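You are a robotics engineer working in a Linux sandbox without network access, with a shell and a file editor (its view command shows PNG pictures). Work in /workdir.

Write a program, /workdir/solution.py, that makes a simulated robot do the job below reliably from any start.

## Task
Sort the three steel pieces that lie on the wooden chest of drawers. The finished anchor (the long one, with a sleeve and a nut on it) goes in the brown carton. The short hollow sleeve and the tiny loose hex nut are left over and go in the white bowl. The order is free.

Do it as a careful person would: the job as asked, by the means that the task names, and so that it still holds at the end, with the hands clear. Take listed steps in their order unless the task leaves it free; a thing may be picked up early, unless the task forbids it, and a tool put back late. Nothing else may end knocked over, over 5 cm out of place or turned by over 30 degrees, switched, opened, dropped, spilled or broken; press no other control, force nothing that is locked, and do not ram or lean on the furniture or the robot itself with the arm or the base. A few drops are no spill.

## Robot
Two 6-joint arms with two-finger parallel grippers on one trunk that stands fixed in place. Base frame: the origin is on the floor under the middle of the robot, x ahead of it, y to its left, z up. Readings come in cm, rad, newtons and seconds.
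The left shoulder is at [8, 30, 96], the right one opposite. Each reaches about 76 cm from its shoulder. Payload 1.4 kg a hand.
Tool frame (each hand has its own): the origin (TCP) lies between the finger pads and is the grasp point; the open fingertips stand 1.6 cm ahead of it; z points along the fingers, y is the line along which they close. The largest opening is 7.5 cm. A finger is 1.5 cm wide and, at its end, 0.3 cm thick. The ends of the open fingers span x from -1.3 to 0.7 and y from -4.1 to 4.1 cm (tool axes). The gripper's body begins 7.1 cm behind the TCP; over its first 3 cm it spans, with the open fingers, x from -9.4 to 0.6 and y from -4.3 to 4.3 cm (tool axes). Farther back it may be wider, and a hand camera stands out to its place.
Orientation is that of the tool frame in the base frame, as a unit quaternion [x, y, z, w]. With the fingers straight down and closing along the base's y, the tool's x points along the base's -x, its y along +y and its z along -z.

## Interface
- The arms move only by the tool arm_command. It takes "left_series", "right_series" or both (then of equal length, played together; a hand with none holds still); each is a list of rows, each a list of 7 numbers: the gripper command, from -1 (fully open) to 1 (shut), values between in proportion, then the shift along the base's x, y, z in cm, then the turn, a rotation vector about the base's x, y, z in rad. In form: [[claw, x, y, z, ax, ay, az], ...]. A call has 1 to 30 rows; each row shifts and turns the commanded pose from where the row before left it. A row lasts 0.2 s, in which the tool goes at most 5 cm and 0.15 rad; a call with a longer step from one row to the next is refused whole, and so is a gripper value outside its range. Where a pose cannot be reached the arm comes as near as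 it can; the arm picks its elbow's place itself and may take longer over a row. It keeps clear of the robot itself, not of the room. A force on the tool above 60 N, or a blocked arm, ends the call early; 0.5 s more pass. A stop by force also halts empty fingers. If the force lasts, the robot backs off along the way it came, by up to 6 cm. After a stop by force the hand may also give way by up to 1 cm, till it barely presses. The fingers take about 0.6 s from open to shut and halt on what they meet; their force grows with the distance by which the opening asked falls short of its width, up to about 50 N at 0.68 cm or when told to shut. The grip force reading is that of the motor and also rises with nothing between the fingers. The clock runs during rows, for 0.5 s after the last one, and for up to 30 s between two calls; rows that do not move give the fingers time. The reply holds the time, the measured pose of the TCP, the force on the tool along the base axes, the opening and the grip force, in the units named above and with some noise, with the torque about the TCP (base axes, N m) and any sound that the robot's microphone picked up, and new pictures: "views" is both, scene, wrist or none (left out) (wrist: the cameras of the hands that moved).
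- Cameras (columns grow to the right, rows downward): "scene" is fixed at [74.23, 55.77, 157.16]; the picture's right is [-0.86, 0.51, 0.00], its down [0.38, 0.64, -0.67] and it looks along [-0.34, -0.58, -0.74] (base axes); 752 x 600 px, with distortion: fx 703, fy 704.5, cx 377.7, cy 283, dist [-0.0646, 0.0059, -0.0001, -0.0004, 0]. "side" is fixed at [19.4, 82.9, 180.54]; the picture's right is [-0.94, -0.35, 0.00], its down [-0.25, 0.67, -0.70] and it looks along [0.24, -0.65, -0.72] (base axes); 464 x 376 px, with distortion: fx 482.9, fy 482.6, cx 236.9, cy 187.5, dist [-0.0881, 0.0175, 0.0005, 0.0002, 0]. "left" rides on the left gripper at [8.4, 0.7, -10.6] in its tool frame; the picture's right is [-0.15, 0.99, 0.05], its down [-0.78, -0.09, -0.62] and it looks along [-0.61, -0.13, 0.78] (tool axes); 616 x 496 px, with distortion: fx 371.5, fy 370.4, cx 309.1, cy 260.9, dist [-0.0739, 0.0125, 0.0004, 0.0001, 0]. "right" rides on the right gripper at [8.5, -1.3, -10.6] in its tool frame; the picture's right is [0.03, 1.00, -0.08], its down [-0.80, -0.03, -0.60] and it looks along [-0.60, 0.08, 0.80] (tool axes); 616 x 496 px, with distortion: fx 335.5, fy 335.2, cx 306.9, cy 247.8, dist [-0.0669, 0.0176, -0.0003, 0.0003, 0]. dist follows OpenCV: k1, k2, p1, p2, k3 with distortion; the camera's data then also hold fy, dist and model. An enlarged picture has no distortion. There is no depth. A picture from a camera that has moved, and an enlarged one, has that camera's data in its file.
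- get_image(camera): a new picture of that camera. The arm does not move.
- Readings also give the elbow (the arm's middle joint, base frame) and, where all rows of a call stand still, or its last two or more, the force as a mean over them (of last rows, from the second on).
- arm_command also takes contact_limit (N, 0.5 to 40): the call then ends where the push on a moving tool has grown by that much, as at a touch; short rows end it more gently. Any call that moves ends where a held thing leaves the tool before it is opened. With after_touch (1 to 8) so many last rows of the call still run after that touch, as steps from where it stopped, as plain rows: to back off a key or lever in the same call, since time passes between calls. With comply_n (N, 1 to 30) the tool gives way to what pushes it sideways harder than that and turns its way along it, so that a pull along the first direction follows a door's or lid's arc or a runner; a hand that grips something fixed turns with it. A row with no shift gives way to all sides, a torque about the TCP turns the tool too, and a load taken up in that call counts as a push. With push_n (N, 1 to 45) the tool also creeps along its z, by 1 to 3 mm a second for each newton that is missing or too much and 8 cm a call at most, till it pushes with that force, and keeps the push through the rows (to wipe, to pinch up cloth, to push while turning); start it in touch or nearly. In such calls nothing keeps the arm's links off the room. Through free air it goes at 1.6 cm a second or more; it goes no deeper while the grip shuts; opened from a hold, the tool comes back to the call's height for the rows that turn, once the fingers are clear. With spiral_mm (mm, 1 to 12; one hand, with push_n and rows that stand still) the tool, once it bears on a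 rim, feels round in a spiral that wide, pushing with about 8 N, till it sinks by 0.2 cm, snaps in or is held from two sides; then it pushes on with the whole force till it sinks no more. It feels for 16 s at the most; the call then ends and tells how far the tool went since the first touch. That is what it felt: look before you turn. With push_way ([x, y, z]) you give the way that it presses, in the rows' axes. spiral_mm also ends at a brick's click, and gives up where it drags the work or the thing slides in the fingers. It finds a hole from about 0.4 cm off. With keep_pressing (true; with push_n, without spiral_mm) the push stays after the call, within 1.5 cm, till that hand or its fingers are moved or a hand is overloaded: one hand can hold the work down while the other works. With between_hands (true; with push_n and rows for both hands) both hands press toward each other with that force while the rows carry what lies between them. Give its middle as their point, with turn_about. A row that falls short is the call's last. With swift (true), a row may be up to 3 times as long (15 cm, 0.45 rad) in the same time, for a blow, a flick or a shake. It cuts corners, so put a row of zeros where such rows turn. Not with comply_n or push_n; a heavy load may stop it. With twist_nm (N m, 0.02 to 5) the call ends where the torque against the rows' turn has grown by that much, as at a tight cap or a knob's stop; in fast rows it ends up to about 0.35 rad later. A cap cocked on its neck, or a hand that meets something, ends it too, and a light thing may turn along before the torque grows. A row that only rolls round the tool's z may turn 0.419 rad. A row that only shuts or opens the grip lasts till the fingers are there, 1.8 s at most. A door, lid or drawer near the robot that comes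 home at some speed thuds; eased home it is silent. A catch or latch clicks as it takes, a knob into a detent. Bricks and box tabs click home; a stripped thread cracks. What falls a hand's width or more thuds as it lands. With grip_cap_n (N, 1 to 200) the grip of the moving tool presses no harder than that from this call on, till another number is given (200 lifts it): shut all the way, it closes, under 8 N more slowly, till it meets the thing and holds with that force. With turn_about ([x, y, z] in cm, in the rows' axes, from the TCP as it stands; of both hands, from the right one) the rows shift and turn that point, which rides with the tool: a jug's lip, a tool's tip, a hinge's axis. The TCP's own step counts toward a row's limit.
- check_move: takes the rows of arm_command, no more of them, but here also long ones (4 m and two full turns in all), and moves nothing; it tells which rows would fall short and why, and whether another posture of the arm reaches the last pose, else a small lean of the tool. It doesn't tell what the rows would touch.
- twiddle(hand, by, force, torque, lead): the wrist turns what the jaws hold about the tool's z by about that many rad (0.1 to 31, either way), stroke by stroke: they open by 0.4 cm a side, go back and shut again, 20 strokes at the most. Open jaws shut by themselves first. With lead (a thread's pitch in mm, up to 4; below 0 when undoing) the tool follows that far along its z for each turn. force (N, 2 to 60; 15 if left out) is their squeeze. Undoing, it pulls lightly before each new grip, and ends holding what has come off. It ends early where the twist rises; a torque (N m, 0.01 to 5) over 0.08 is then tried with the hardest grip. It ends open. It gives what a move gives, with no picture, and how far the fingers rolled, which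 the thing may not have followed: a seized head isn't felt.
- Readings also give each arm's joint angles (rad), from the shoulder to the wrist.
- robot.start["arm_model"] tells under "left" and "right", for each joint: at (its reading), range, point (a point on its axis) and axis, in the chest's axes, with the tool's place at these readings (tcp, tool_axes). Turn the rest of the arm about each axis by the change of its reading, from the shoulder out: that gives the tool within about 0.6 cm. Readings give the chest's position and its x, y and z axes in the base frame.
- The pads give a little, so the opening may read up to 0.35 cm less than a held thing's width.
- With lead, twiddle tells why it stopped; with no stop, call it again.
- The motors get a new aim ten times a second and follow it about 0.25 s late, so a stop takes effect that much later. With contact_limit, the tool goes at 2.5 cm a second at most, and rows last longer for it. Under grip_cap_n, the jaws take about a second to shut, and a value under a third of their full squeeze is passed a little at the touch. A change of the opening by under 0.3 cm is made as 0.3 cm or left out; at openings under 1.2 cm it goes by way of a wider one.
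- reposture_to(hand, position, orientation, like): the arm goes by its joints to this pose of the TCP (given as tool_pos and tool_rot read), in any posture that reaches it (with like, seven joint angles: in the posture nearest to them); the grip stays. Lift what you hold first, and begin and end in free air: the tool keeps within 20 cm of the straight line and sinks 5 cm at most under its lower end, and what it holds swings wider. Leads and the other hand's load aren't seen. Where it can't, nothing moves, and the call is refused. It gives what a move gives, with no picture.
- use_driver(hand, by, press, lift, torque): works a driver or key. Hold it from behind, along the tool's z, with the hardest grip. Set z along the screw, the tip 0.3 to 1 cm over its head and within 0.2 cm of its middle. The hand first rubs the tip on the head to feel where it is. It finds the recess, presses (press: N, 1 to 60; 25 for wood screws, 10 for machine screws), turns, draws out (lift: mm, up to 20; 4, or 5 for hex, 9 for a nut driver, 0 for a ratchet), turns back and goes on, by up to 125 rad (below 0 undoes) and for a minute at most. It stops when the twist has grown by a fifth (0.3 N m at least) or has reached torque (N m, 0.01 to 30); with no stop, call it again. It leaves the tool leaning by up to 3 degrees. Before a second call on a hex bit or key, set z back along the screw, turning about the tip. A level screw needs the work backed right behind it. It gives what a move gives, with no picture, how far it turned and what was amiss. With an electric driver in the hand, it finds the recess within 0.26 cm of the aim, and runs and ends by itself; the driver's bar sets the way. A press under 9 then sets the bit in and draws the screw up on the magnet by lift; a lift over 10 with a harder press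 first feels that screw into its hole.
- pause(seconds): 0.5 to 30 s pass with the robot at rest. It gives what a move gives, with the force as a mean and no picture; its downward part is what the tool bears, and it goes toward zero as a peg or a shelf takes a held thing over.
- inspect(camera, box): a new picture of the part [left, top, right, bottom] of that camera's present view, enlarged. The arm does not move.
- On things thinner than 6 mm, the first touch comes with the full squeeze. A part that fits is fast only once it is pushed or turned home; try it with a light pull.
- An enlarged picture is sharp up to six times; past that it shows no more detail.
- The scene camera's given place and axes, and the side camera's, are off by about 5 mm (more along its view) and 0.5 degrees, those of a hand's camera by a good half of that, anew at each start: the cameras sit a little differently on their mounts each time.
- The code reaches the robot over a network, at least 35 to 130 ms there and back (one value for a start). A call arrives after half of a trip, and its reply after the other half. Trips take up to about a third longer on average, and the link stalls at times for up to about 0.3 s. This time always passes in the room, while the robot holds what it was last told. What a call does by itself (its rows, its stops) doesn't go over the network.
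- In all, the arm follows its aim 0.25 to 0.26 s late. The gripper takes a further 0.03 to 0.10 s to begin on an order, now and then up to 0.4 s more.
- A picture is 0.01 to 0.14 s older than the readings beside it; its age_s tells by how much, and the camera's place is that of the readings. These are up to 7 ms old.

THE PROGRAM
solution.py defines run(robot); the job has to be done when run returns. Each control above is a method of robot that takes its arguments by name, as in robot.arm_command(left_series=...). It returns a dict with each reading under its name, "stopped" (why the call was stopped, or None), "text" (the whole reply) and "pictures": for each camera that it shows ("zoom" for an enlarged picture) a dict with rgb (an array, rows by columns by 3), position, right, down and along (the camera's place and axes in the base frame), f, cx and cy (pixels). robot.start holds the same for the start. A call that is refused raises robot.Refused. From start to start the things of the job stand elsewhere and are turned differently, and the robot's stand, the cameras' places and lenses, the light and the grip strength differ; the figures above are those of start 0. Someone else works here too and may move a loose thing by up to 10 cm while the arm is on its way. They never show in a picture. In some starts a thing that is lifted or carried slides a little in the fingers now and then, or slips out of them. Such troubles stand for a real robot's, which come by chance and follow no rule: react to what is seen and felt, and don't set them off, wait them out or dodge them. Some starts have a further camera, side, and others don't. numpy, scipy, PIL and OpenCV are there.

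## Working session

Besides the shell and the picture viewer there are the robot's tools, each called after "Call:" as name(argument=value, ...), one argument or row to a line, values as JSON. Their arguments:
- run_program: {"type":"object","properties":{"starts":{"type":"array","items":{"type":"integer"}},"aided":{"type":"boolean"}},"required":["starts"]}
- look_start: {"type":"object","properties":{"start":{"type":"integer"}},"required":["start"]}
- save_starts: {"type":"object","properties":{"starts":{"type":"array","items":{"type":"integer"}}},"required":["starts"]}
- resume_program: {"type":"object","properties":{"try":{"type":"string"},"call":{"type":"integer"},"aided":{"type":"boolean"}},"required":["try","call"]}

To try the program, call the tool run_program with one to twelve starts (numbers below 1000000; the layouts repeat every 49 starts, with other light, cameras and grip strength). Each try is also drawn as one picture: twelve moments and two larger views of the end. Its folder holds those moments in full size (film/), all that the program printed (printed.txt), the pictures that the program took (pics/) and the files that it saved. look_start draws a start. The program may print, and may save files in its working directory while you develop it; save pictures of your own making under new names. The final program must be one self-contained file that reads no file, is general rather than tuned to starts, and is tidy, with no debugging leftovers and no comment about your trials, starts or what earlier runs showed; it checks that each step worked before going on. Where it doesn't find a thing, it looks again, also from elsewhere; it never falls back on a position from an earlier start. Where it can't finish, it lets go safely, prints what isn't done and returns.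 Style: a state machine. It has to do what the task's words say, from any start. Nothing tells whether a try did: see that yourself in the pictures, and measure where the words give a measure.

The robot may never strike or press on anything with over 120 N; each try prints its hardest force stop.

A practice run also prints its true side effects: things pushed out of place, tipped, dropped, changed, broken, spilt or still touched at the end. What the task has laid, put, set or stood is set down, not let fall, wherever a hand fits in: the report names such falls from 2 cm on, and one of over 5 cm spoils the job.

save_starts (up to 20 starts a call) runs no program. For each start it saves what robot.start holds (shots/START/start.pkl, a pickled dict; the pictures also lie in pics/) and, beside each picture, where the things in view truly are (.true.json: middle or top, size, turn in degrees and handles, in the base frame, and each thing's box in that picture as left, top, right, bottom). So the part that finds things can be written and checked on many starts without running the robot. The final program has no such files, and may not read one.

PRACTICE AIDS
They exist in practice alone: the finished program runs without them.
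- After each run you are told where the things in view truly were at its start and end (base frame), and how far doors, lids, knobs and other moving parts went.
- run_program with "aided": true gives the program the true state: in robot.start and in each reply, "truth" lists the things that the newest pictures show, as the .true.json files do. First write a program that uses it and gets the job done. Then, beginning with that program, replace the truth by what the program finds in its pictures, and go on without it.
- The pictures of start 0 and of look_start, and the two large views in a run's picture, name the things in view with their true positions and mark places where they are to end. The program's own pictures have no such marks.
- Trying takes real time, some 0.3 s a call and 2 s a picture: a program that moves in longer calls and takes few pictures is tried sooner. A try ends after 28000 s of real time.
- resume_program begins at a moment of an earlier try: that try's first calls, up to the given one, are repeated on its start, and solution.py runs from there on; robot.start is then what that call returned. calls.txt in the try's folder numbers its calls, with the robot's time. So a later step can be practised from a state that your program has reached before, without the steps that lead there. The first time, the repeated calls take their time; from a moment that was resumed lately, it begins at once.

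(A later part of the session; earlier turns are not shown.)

View /workdir/dev/m.png

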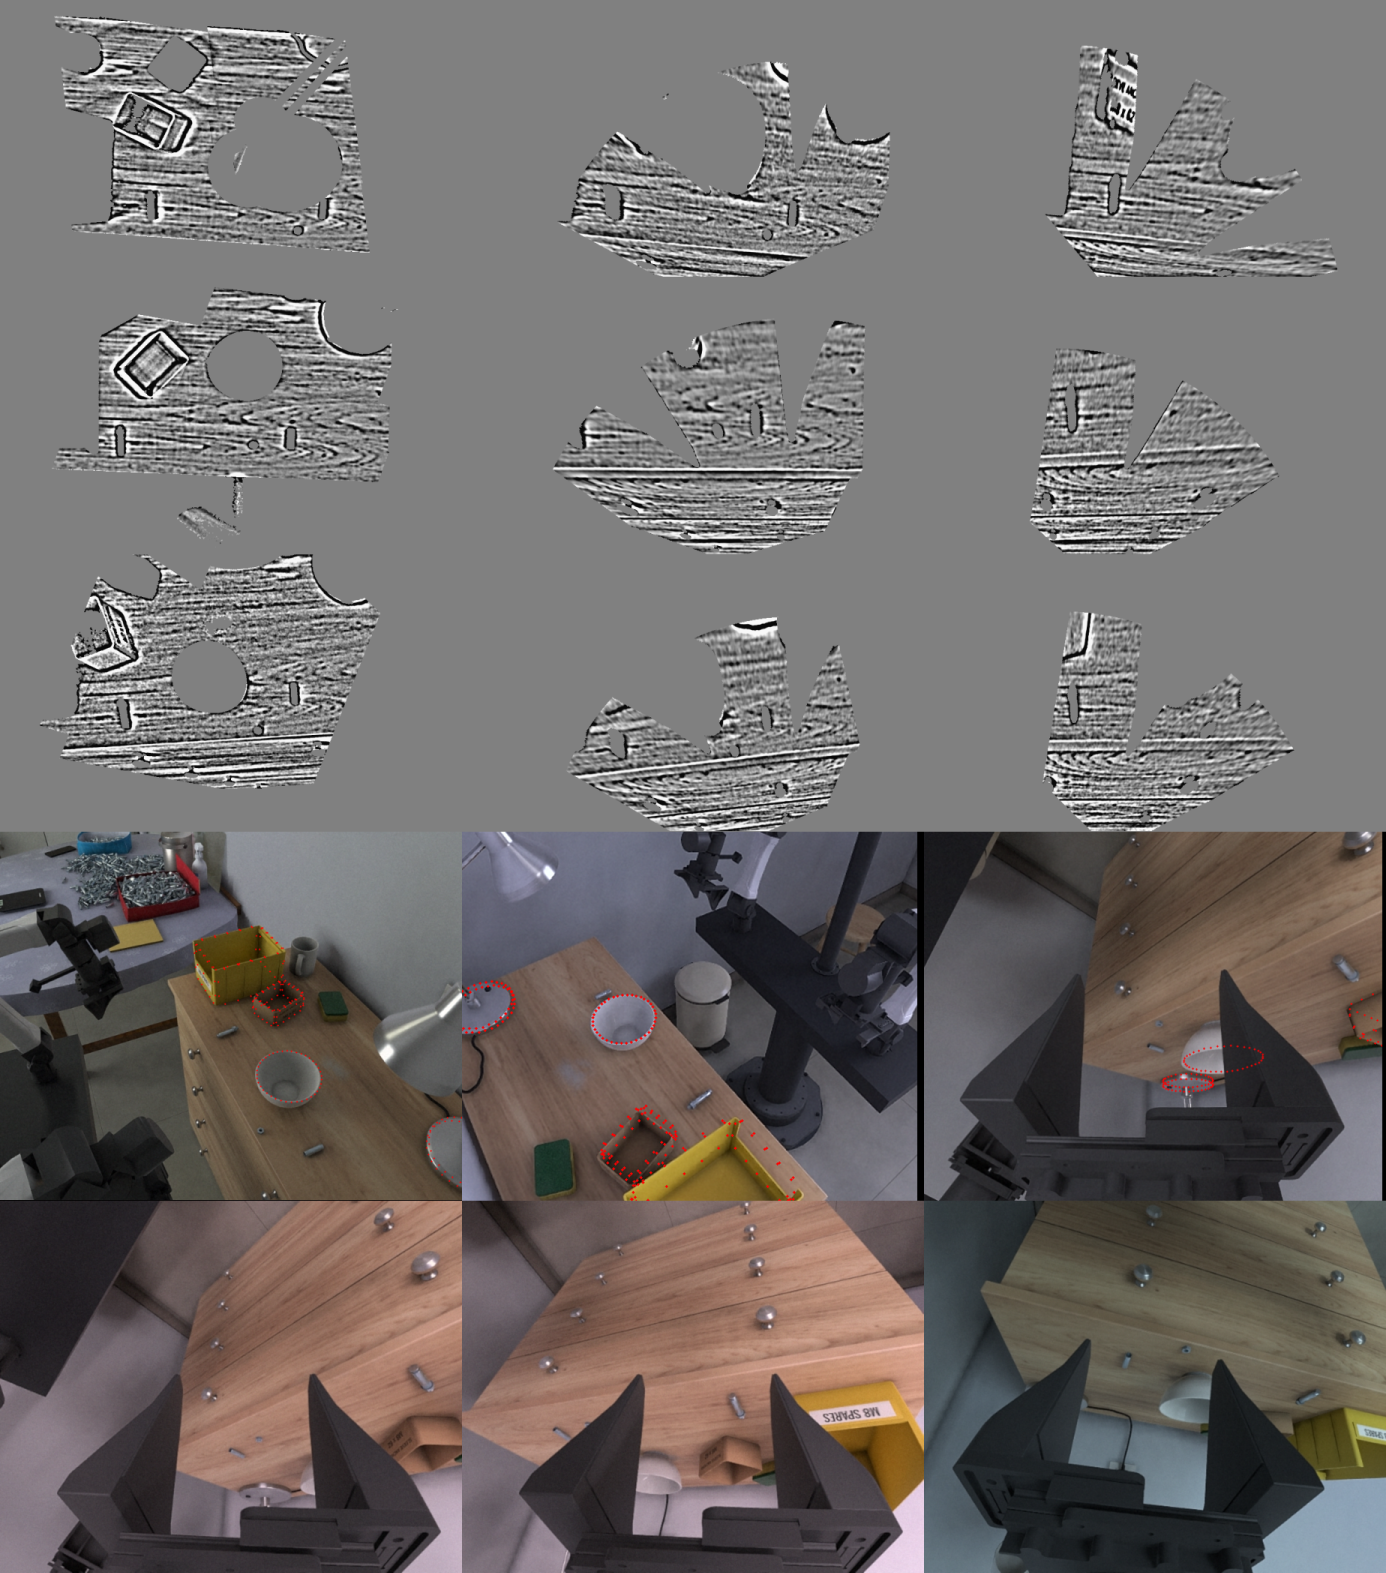

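```bash
cd /workdir; ls; ls dev dev/src runs; wc -l dev/*.py dev/src/*.py; cat dev/src/00_head.py dev/src/10_view.py
```

```text
dev
pics
runs
shots
solution.py
start0
dev:
grid.py
kin.py
lib.py
m.png
m1.png
m2.png
m3.png
m4.png
mont.py
o1.py
o2.py
o3.py
o4.py
reg.py
src
sub.py
t_col.py
t_dbg.py
t_fit.py
t_reg.py
t_vis.py
tab.py
tab2.py
x2.py
x3.py

dev/src:
00_head.py
10_view.py
20_things.py

runs:
003_start0
004_start13
004_start2
005_start1
005_start17
005_start18
005_start19
005_start23
005_start25
005_start30
005_start31
005_start36
005_start49
005_start5
005_start7
   15 dev/grid.py
   59 dev/kin.py
   24 dev/lib.py
   12 dev/mont.py
    9 dev/o1.py
   21 dev/o2.py
   14 dev/o3.py
    8 dev/o4.py
  115 dev/reg.py
    9 dev/sub.py
   14 dev/t_col.py
   16 dev/t_dbg.py
   30 dev/t_fit.py
   16 dev/t_reg.py
   25 dev/t_vis.py
   18 dev/tab.py
   11 dev/tab2.py
   66 dev/x2.py
   49 dev/x3.py
   88 dev/src/00_head.py
  196 dev/src/10_view.py
  147 dev/src/20_things.py
  962 total
"""Sorts three steel pieces: the anchor into the carton, the sleeve and the nut into the bowl.

The scene camera gives a chart of the wood grain on top of the chest. Pictures from the hands are
matched to that chart, which tells where each hand truly is. The containers, the obstacles and the
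pieces are fitted as simple solids, the grasps and set-downs are planned against those, and a state
machine (class Job) carries the steps out and checks each of them.

Lengths are in cm and angles in rad, in the base frame unless a name or comment says otherwise.
"""
import copy
from collections import namedtuple
from enum import Enum, auto
from functools import cached_property

import cv2
import numpy as np
from scipy.optimize import least_squares
from scipy.spatial.transform import Rotation

UP = np.array([0.0, 0.0, 1.0])


# ---------------------------------------------------------------------------------------------
# Geometry and image helpers
# ---------------------------------------------------------------------------------------------

def spin(axis, angle):
    """Rotation matrices about the coordinate axis 0, 1 or 2."""
    angle = np.asarray(angle, float)
    i, j = (axis + 1) % 3, (axis + 2) % 3
    matrix = np.zeros(angle.shape + (3, 3))
    matrix[..., axis, axis] = 1
    matrix[..., i, i] = matrix[..., j, j] = np.cos(angle)
    matrix[..., j, i] = np.sin(angle)
    matrix[..., i, j] = -np.sin(angle)
    return matrix


def turn_between(first, second):
    """Rotation vectors that take the orientations `first` to `second`."""
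    return Rotation.from_matrix(second @ np.swapaxes(first, -1, -2)).as_rotvec()


def carried(points, pos, rot):
    """Points of a body (n by 3) for each of the body's poses."""
    return pos[..., None, :] + points @ np.swapaxes(rot, -1, -2)


def at_height(xy, z):
    xy = np.asarray(xy, float)
    return np.concatenate([xy, np.broadcast_to(z, xy.shape[:-1])[..., None]], -1)


def circle(count):
    angle = np.arange(count) * 2 * np.pi / count
    return np.stack([np.cos(angle), np.sin(angle)], -1)


def length(vectors):
    return np.sqrt(np.einsum("...i,...i", vectors, vectors))


def blur(image, sigma):
    return cv2.GaussianBlur(np.asarray(image, np.float32), (0, 0), sigma)


def disc(radius):
    return cv2.getStructuringElement(cv2.MORPH_ELLIPSE, (2 * radius + 1,) * 2)


def sample(image, pixels):
    """The image at a two-dimensional array of pixel positions; zero outside it."""
    where = np.clip(pixels, -9, 9999).astype(np.float32)
    return cv2.remap(np.asarray(image, np.float32), where, None, cv2.INTER_LINEAR)


def minimise(cost, seeds, spread, bounds, rounds, brood=400):
    """Random search that breeds from the best candidates with a shrinking spread."""
    random = np.random.default_rng(0)
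    pool, costs = seeds, cost(seeds)
    for shrink in np.geomspace(1, 0.06, rounds):
        best = np.argsort(costs)[:int(4 + 20 * shrink)]
        young = pool[random.choice(best, brood)]
        young = np.clip(young + shrink * spread * random.standard_normal(young.shape), *bounds)
        pool, costs = np.concatenate([pool[best], young]), np.r_[costs[best], cost(young)]
    return pool[costs.argmin()], costs.min()


# ---------------------------------------------------------------------------------------------
# Pictures, and where they were taken from
# ---------------------------------------------------------------------------------------------

class View:
    """A picture with its camera model and colour classes."""

    def __init__(self, picture):
        self.pos = np.array(picture["position"], float)
        axes = np.array([picture[name] for name in ("right", "down", "along")])
        self.rot = Rotation.from_matrix(axes.T).as_matrix()
        self.focal = np.array([picture["f"], picture.get("fy", picture["f"])], np.float32)
        self.centre = np.array([picture["cx"], picture["cy"]], np.float32)
        self.dist = np.array(picture.get("dist", np.zeros(5)), np.float32)
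        self.log = np.log(blur(picture["rgb"], 0.7) + 2)
        self.light = self.log.mean(-1)
        red, green, blue = cv2.split(blur(self.log, 0.8))
        warmth, tint = red - blue, green - (red + blue) / 2
        # Colours count from that of the wood, the commonest warm one, to undo any colour cast.
        counts, tones = np.histogram(warmth, 20, (0.16, 0.76))
        tone = tones[1 + np.argmax(counts[1:] * (counts[1:] > counts[:-1]))] + 0.015
        typical = abs(warmth - tone) <= abs(warmth - tone).min() + 0.04
        self.warmth, tint = warmth - np.float32(tone), tint - np.median(tint[typical])
        self.light -= np.median(self.light[typical])
        self.yellow = (self.warmth > 0.25) & (tint > 0.15)
        self.brown = (self.warmth > -0.2) & (tint < 0.12)
        self.grey = (self.warmth < -0.2) & (tint < 0.12)
        self.wood = cv2.erode((self.brown & (self.warmth < 0.25)).astype(np.uint8), disc(2))

    def moved(self, pos, rot):
        other = copy.copy(self)
        other.pos, other.rot = pos, rot
        return other

    def bulge(self, flat):
        square = np.minimum(flat[..., :1] ** 2 + flat[..., 1:] ** 2, 2.5)
        return 1 + square * (self.dist[0] + square * self.dist[1])

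    def project(self, points):
        own = (points - self.pos.astype(points.dtype)) @ self.rot.astype(points.dtype)
        flat = own[..., :2] / np.maximum(own[..., 2:], 0.01)
        return self.centre + self.focal * flat * self.bulge(flat)

    def meet(self, pixels, z):
        """Where the rays through the pixels meet the level plane at height z."""
        flat = seen = (np.asarray(pixels) - self.centre) / self.focal
        for _ in range(5):
            flat = seen / self.bulge(flat)
        ray = at_height(flat, 1.0) @ self.rot.T
        return self.pos + ray * (z - self.pos[2]) / np.minimum(ray[..., 2:], -1e-3)

    @cached_property
    def edges(self):
        """Edge strength (0 to 1) times the cosine and sine of twice the gradient's direction."""
        across, down = (cv2.Sobel(self.log, -1, *order, scale=0.125) for order in ((1, 0), (0, 1)))
        xx, yy, xy = (across ** 2).mean(-1), (down ** 2).mean(-1), (across * down).mean(-1)
        return blur(np.dstack([xx - yy, 2 * xy]) / (xx + yy + 0.045 ** 2)[..., None], 1.0)

    @cached_property
    def pale(self):
        return self.grey & (self.light > -0.35)

    @cached_property
    def card(self):
        """Cardboard has the hue of the wood, but sharp edges and a shaded inside."""
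        inner = cv2.erode(self.brown.astype(np.uint8), disc(4))
        creased = np.clip(5 * blur(length(self.edges) * inner, 9) - 0.3, 0, 1)
        shaded = np.clip(-2 * self.light - 0.2, 0, 1)
        return self.brown * (creased + shaded) / 2


class Chart:
    """The wood grain on the top of the chest, seen from above."""

    CORNER, SIZE = np.array([28.0, -62.0]), np.array([66.0, 112.0])
    HALF_PATCH = np.array([1.8, 3.0])

    def __init__(self, views, height, cell=0.125):
        self.height, self.cell = height, cell
        shape = (self.SIZE / cell).astype(int)
        xy = self.CORNER + cell * np.moveaxis(np.indices(shape), 0, -1)
        self.points = np.ascontiguousarray(at_height(xy, height), np.float32)
        self.grain, self.known = np.zeros(shape, np.float32), np.zeros(shape, bool)
        self.inward, self.front = np.array([1.0, 0.0]), self.CORNER[0]
        for view in views:
            self.add(view)

    def depth(self, points):
        """How far the points lie behind the front edge."""
        return points[..., :2] @ self.inward - self.front

    def flatten(self, view):
        """The grain that a view shows, on the chart's grid, and the mask of where it does."""
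        pixels = view.project(self.points)
        sharp_range = np.sqrt(0.5 * view.focal[0] * max(view.pos[2] - self.height, 0))
        known = (sample(view.wood, pixels) > 0.99) & (self.depth(self.points) > 0)
        known &= length(self.points - view.pos.astype(np.float32)) < sharp_range
        light = sample(view.light, pixels) * known
        fine, coarse = (blur(light, size / self.cell) / (blur(known, size / self.cell) + 1e-6)
                        for size in (0.12, 0.55))
        return np.clip(fine - coarse, -0.04, 0.04) * known, known

    def add(self, view):
        grain, known = self.flatten(view)
        self.grain = np.where(self.known, self.grain, grain)
        self.known |= known

    def find_front(self, views):
        """The front edge runs along the grain; before it, views and chart no longer agree."""
        agreement = np.zeros_like(self.grain)
        for grain, known in map(self.flatten, views):
            gain = grain * self.grain - 0.15 * (grain ** 2 + self.grain ** 2)
            agreement += np.sign(blur(gain, 2)) * (known & self.known)
        dx, dy = (slope[agreement > 0] for slope in np.gradient(self.grain))
        angle = np.angle(np.exp(2j * np.arctan2(dy, dx)).sum()) / 2
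        self.inward, self.front = np.array([np.cos(angle), np.sin(angle)]), 0.0
        strips = (self.depth(self.points) / self.cell).clip(0).astype(int)
        votes = np.bincount(strips.ravel(), agreement.ravel()) - 60
        self.front = votes.cumsum().argmin() * self.cell
        self.known &= self.depth(self.points) > 0
        self.grain *= self.known

    def matches(self, view, reach):
        """Patches of the view found again within `reach`: from, to, and a weight matrix each."""
        grain, known = self.flatten(view)
        half = np.round(self.HALF_PATCH / self.cell).astype(int)
        size, step, pad = 2 * half + 1, np.round(0.8 * half).astype(int), int(reach / self.cell)
        cover = cv2.blur(known.astype(np.float32), tuple(size[::-1]))
        cover = cover[half[0]:-half[0]:step[0], half[1]:-half[1]:step[1]]
        chart, found = np.pad(self.grain, pad), []
        for i, j in np.argwhere(cover > 0.65) * step:
            score = cv2.matchTemplate(chart[i:i + size[0] + 2 * pad, j:j + size[1] + 2 * pad],
                                      grain[i:i + size[0], j:j + size[1]], cv2.TM_CCORR_NORMED)
            a, b = np.unravel_index(score.argmax(), score.shape)
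            if score[a, b] < 0.45 or not (0 < a < 2 * pad and 0 < b < 2 * pad):
                continue
            peak = score[a - 1:a + 2, b - 1:b + 2].astype(float)
            skew = (peak[0, 2] + peak[2, 0] - peak[0, 0] - peak[2, 2]) / 4
            bend = np.array([[peak[:, 1] @ [-1, 2, -1], skew], [skew, peak[1] @ [-1, 2, -1]]])
            if np.linalg.det(bend) < 1e-9:
                continue
            slope = [(peak[2, 1] - peak[0, 1]) / 2, (peak[1, 2] - peak[1, 0]) / 2]
            shift = np.array([a, b]) - pad + np.linalg.solve(bend, slope).clip(-2, 2)
            here = self.points[i + half[0], j + half[1], :2]
            weight = 4 * np.linalg.cholesky(bend / (1.05 - peak[1, 1])).T / self.cell
            found.append((here, here + self.cell * shift, weight))
        return found

    def align(self, view, reach):
        """The view with its camera moved to fit the chart, and how many patches then agree."""
        found = self.matches(view, reach)
        if len(found) < 10:
            return view, 0
        here, there, weight = map(np.array, zip(*found))
        squeeze = np.array([1, 0.5])  # a match is less sharp along the grain
        _, good = cv2.findHomography(here * squeeze, there * squeeze, cv2.RANSAC, 0.2 + reach / 30)
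        if good is None or good.sum() < 10:
            return view, 0
        here, there, weight = (column[good.ravel() > 0] for column in (here, there, weight))
        rays = at_height(here, self.height) - view.pos

        def misfit(change):
            pos, ray = view.pos + change[3:], Rotation.from_rotvec(change[:3]).apply(rays)
            hit = pos[:2] + ray[:, :2] * (self.height - pos[2]) / np.minimum(ray[:, 2:], -1e-3)
            miss = weight @ (hit - there)[..., None]
            return np.r_[miss.ravel(), change[:3] / (0.02 * reach), change[3:] / (0.6 * reach)]

        fit = least_squares(misfit, np.zeros(6), loss="soft_l1", x_scale=[0.03] * 3 + [1] * 3)
        rot = Rotation.from_rotvec(fit.x[:3]).as_matrix() @ view.rot
        agreeing = length(fit.fun[:-6].reshape(-1, 2)) < 2.5
        return view.moved(view.pos + fit.x[3:], rot), agreeing.sum()

    def register(self, view):
        """The view with its true camera pose, or None if the grain doesn't settle it."""
        for reaches, needed in (((1.2, 0.6), 100), ((4.0, 1.2, 0.6), 100), ((1.2, 0.6, 0.6), 30)):
            fitted = view
            for reach in reaches:
                fitted, count = self.align(fitted, reach)
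            if count >= needed and length(turn_between(view.rot, fitted.rot)) < needed / 400:
                return fitted
        return None


def find_height(tiles, views):
    """Height of the top: that at which a hand's view fits the scene camera's. None if none does."""
    eye = tiles[0].pos[2]
    charts = [Chart(tiles, height, 0.2) for height in np.arange(76.0, 97.0, 2.5)]
    for view in views:
        chart, fitted, count = max(((chart, *chart.align(view, 4.0)) for chart in charts),
                                   key=lambda trial: trial[2])
        fitted, count = chart.align(fitted, 1.2)
        if count >= 50:
            return eye + (chart.height - eye) * (view.pos[2] - eye) / (fitted.pos[2] - eye)
    return None
```

```bash
cd /workdir; cat dev/src/20_things.py; cat dev/kin.py
```

```text
# ---------------------------------------------------------------------------------------------
# The containers and obstacles
# ---------------------------------------------------------------------------------------------

class Solid:
    """A thing on the top that is found by fitting its edges and colour in several views.

    Its state is x, y, yaw, scale and a stretch of its length and of its height. The model consists
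    of `lines` (point, direction, and the side from which it shows) and of `skin` points.
    """

    YAWS = (0.0,)
    STRETCH = 0.0

    def __init__(self, name, colour, size):
        self.name, self.colour, self.nominal = name, colour, np.array(size)
        self.state, self.floor = None, None
        self.lines, self.skin = (np.array(part, np.float32) for part in self.model())

    @property
    def pos(self):
        return at_height(self.state[:2], self.floor)

    @property
    def size(self):
        """Half the length, half the width, and the height."""
        return self.sizes(self.state)

    def sizes(self, states):
        stretch = np.stack([states[..., 4], 0 * states[..., 4], states[..., 5]], -1)
        return self.nominal * states[..., 3:4] * (1 + stretch)

    def local(self, points):
        return (points - self.pos) @ spin(2, self.state[2])

    def scores(self, states, views):
        """How well each state fits in each view."""
        shape = (spin(2, states[:, 2]) * self.sizes(states)[:, None]).astype(np.float32)
        pos = at_height(states[:, :2], self.floor).astype(np.float32)
        points, skin = carried(self.lines[:, 0], pos, shape), carried(self.skin, pos, shape)
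        ahead = carried(self.lines[:, 0] + 0.05 * self.lines[:, 1], pos, shape)
        facing = carried(self.lines[:, 2], 0 * pos, shape)
        scores = []
        for view in views:
            pixels = view.project(points)
            u, v = np.moveaxis(view.project(ahead) - pixels, -1, 0)
            cos, sin = np.moveaxis(sample(view.edges, pixels), -1, 0)
            along = (cos * (v * v - u * u) - sin * 2 * u * v) / (u * u + v * v + 1e-9)
            shown = np.einsum("...i,...i", facing, view.pos.astype(np.float32) - points) > 0
            colour = sample(getattr(view, self.colour), view.project(skin)).mean(1)
            scores.append(((along * shown).sum(1) / shown.sum(1).clip(1) + 0.1) * np.sqrt(colour))
        return np.array(scores)

    def likely_spots(self, views, chart):
        spots = chart.points[::8, ::8].reshape(-1, 3)
        spots = spots[chart.depth(spots) > 2]
        if self.state is not None:
            spots = spots[length(spots - self.pos) < 14]
        core = spots[:, None] + (self.skin[::3] * self.nominal * [0.5, 0.5, 1]).astype(np.float32)
        votes = sum(sample(getattr(v, self.colour), v.project(core)).mean(1) for v in views)
        return spots[np.argsort(-votes)[:4000 // len(self.YAWS)], :2]

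    def fit(self, views, seeds, spread):
        limit = np.array([np.inf, np.inf, np.inf, 0.16, self.STRETCH, self.STRETCH])
        middle = np.array([0, 0, 0, 1, 0, 0])
        state, cost = minimise(lambda states: -self.scores(states, views).sum(0), np.array(seeds),
                               np.array(spread), (middle - limit, middle + limit), 8, 300)
        return state, -cost

    def find(self, views, chart):
        """Looks all over the top; tells whether the thing is now known."""
        self.floor = chart.height
        seeds = [[*spot, yaw, (0.93, 1.0, 1.07)[(i + j) % 3], 0, 0]
                 for i, spot in enumerate(self.likely_spots(views, chart))
                 for j, yaw in enumerate(self.YAWS)]
        state, score = self.fit(views, seeds, [0.8, 0.8, 0.1, 0.06, 0.06, 0.06])
        state, score = self.fit(views, [state], [0.3, 0.3, 0.04, 0.03, 0.04, 0.04])
        self.score = score
        if score > 0.7:
            self.state = state
        return self.state is not None


class Box(Solid):
    """An open box."""

    YAWS = np.arange(15) * np.pi / 15
    WALL = 0.5

    def model(self):
        lines, skin = [], []
        for out in at_height(circle(4), 0):
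            along = np.cross(UP, out)
            inner = 1 - self.WALL / abs(out @ self.nominal)
            for part in np.linspace(-0.75, 0.75, 5):
                foot = out + part * along
                lines += [(foot, along, out), (foot + UP, along, UP),
                          (inner * out + part * along + UP, along, UP)]
                skin += [0.85 * foot + z * UP for z in (0.3, 0.9)]
            lines += [(out + end * along + z * UP, UP, out)
                      for end in (-0.92, 0.92) for z in (0.3, 0.7)]
        return lines, skin

    def inside(self, points):
        """How far the points lie within the outline, seen from above."""
        return (self.size[:2] - abs(self.local(points)[..., :2])).min(-1)

    def distance(self, points):
        own = self.local(points)
        over = abs(own[..., :2]) - self.size[:2]
        outside = length(over.clip(0)) + np.minimum(over.max(-1), 0)
        beside, above = abs(outside + self.WALL / 2) - self.WALL / 2, own[..., 2] - self.size[2]
        return np.hypot(beside.clip(0), above.clip(0)) + np.minimum(np.maximum(beside, above), 0)


class Bin(Box):
    """A box of no fixed proportions, which the hand keeps out of altogether."""

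    STRETCH = 0.2

    def distance(self, points):
        over = abs(self.local(points)) - self.size
        return length(over.clip(0)) + np.minimum(over.max(-1), 0)


class Bowl(Solid):
    YAWS = (0.0,) * 3
    PROFILE = np.array([[0.36, 0.1], [0.56, 0.2], [0.76, 0.42], [0.9, 0.68], [0.98, 0.97]])

    def model(self):
        rim = at_height(circle(40), 0)
        return ([(out + UP, np.cross(UP, out), UP) for out in rim],
                [0.95 * r * out + z * UP for r, z in self.PROFILE[1:] for out in rim[::4]])


class Lamp(Solid):
    """The desk lamp, found by its round foot."""

    YAWS = (0.0,) * 3

    def model(self):
        rim = at_height(circle(32), 0)
        return ([(out, np.cross(UP, out), out) for out in rim]
                + [(out + UP, np.cross(UP, out), -out) for out in rim],
                [r * out + UP for r in (0.5, 0.9) for out in rim[::2]])


import numpy as np
from scipy.spatial.transform import Rotation

def spin(axis, angle):
    angle = np.asarray(angle, float)
    i, j = (axis + 1) % 3, (axis + 2) % 3
    m = np.zeros(angle.shape + (3, 3))
    m[..., axis, axis] = 1
    m[..., i, i] = m[..., j, j] = np.cos(angle)
    m[..., j, i] = np.sin(angle)
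    m[..., i, j] = -np.sin(angle)
    return m

def attitude(heading, tilt, roll=0.0):
    return spin(2, heading) @ spin(1, np.pi - np.asarray(tilt)) @ spin(2, roll)

class Chain:
    USED = [0, 1, 3, 4, 5, 6]
    def __init__(self, start, hand):
        model = start["arm_model"][hand]
        chest = np.array(start["chest position"])
        point = np.array(model["point"])[self.USED] + chest
        axis = np.array(model["axis"])[self.USED]
        tcp, rot = np.array(model["tcp"]) + chest, np.array(model["tool_axes"]).T
        self.base = np.array([*point[0, :2], point[1, 2]])
        self.offset = np.linalg.norm(point[1] - self.base)
        self.links = np.array([np.linalg.norm(point[2] - point[1]), np.linalg.norm(point[3] - point[2]),
                               np.linalg.norm(np.cross(point[4] - point[3], axis[4]))])
        wrist = point[5] + axis[5] * ((point[4] - point[5]) @ axis[5])
        self.tool = (tcp - wrist) @ rot
        self.zero = self.inverse(tcp, rot)
        plane = spin(2, self.zero[0]) @ spin(1, self.zero[1:4].sum())
        own = np.array([[0, 0, 1], plane[:, 1], plane[:, 1], plane[:, 1], plane[:, 0], rot[:, 2]])
        self.sign = np.sign((own * axis).sum(1))
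        self.at = np.array(model["at"])[self.USED]
        ends = np.array([self.angles(r) for r in np.array(model["range"]).T])
        self.low, self.high = ends.min(0), ends.max(0)
    def angles(self, reading):
        return self.zero + self.sign * (np.array(reading)[self.USED] - self.at)
    def inverse(self, pos, rot):
        w = pos - rot @ self.tool - self.base
        turn = np.arctan2(w[..., 1], w[..., 0])
        m = spin(2, -turn) @ rot
        pitch = np.arctan2(m[..., 0, 2], m[..., 2, 2]) % (2 * np.pi)
        a, b, c = self.links
        out = np.hypot(w[..., 0], w[..., 1]) - self.offset - c * np.sin(pitch)
        up = w[..., 2] - c * np.cos(pitch)
        elbow = np.arccos(np.clip((out ** 2 + up ** 2 - a * a - b * b) / (2 * a * b), -1, 1))
        shoulder = np.arctan2(out, up) - np.arctan2(b * np.sin(elbow), a + b * np.cos(elbow))
        return np.stack([turn, shoulder, elbow, pitch - shoulder - elbow,
                         -np.arcsin(np.clip(m[..., 1, 2], -1, 1)), np.arctan2(m[..., 1, 0], m[..., 1, 1])], -1)
    def forward(self, q):
        turn = spin(2, q[..., 0])
        p = self.base + self.offset * turn[..., 0]
        for i in range(3):
            frame = turn @ spin(1, q[..., 1:i + 2].sum(-1))
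            p = p + self.links[i] * frame[..., 2]
        rot = frame @ spin(0, q[..., 4]) @ spin(2, q[..., 5])
        return p + rot @ self.tool, rot
```

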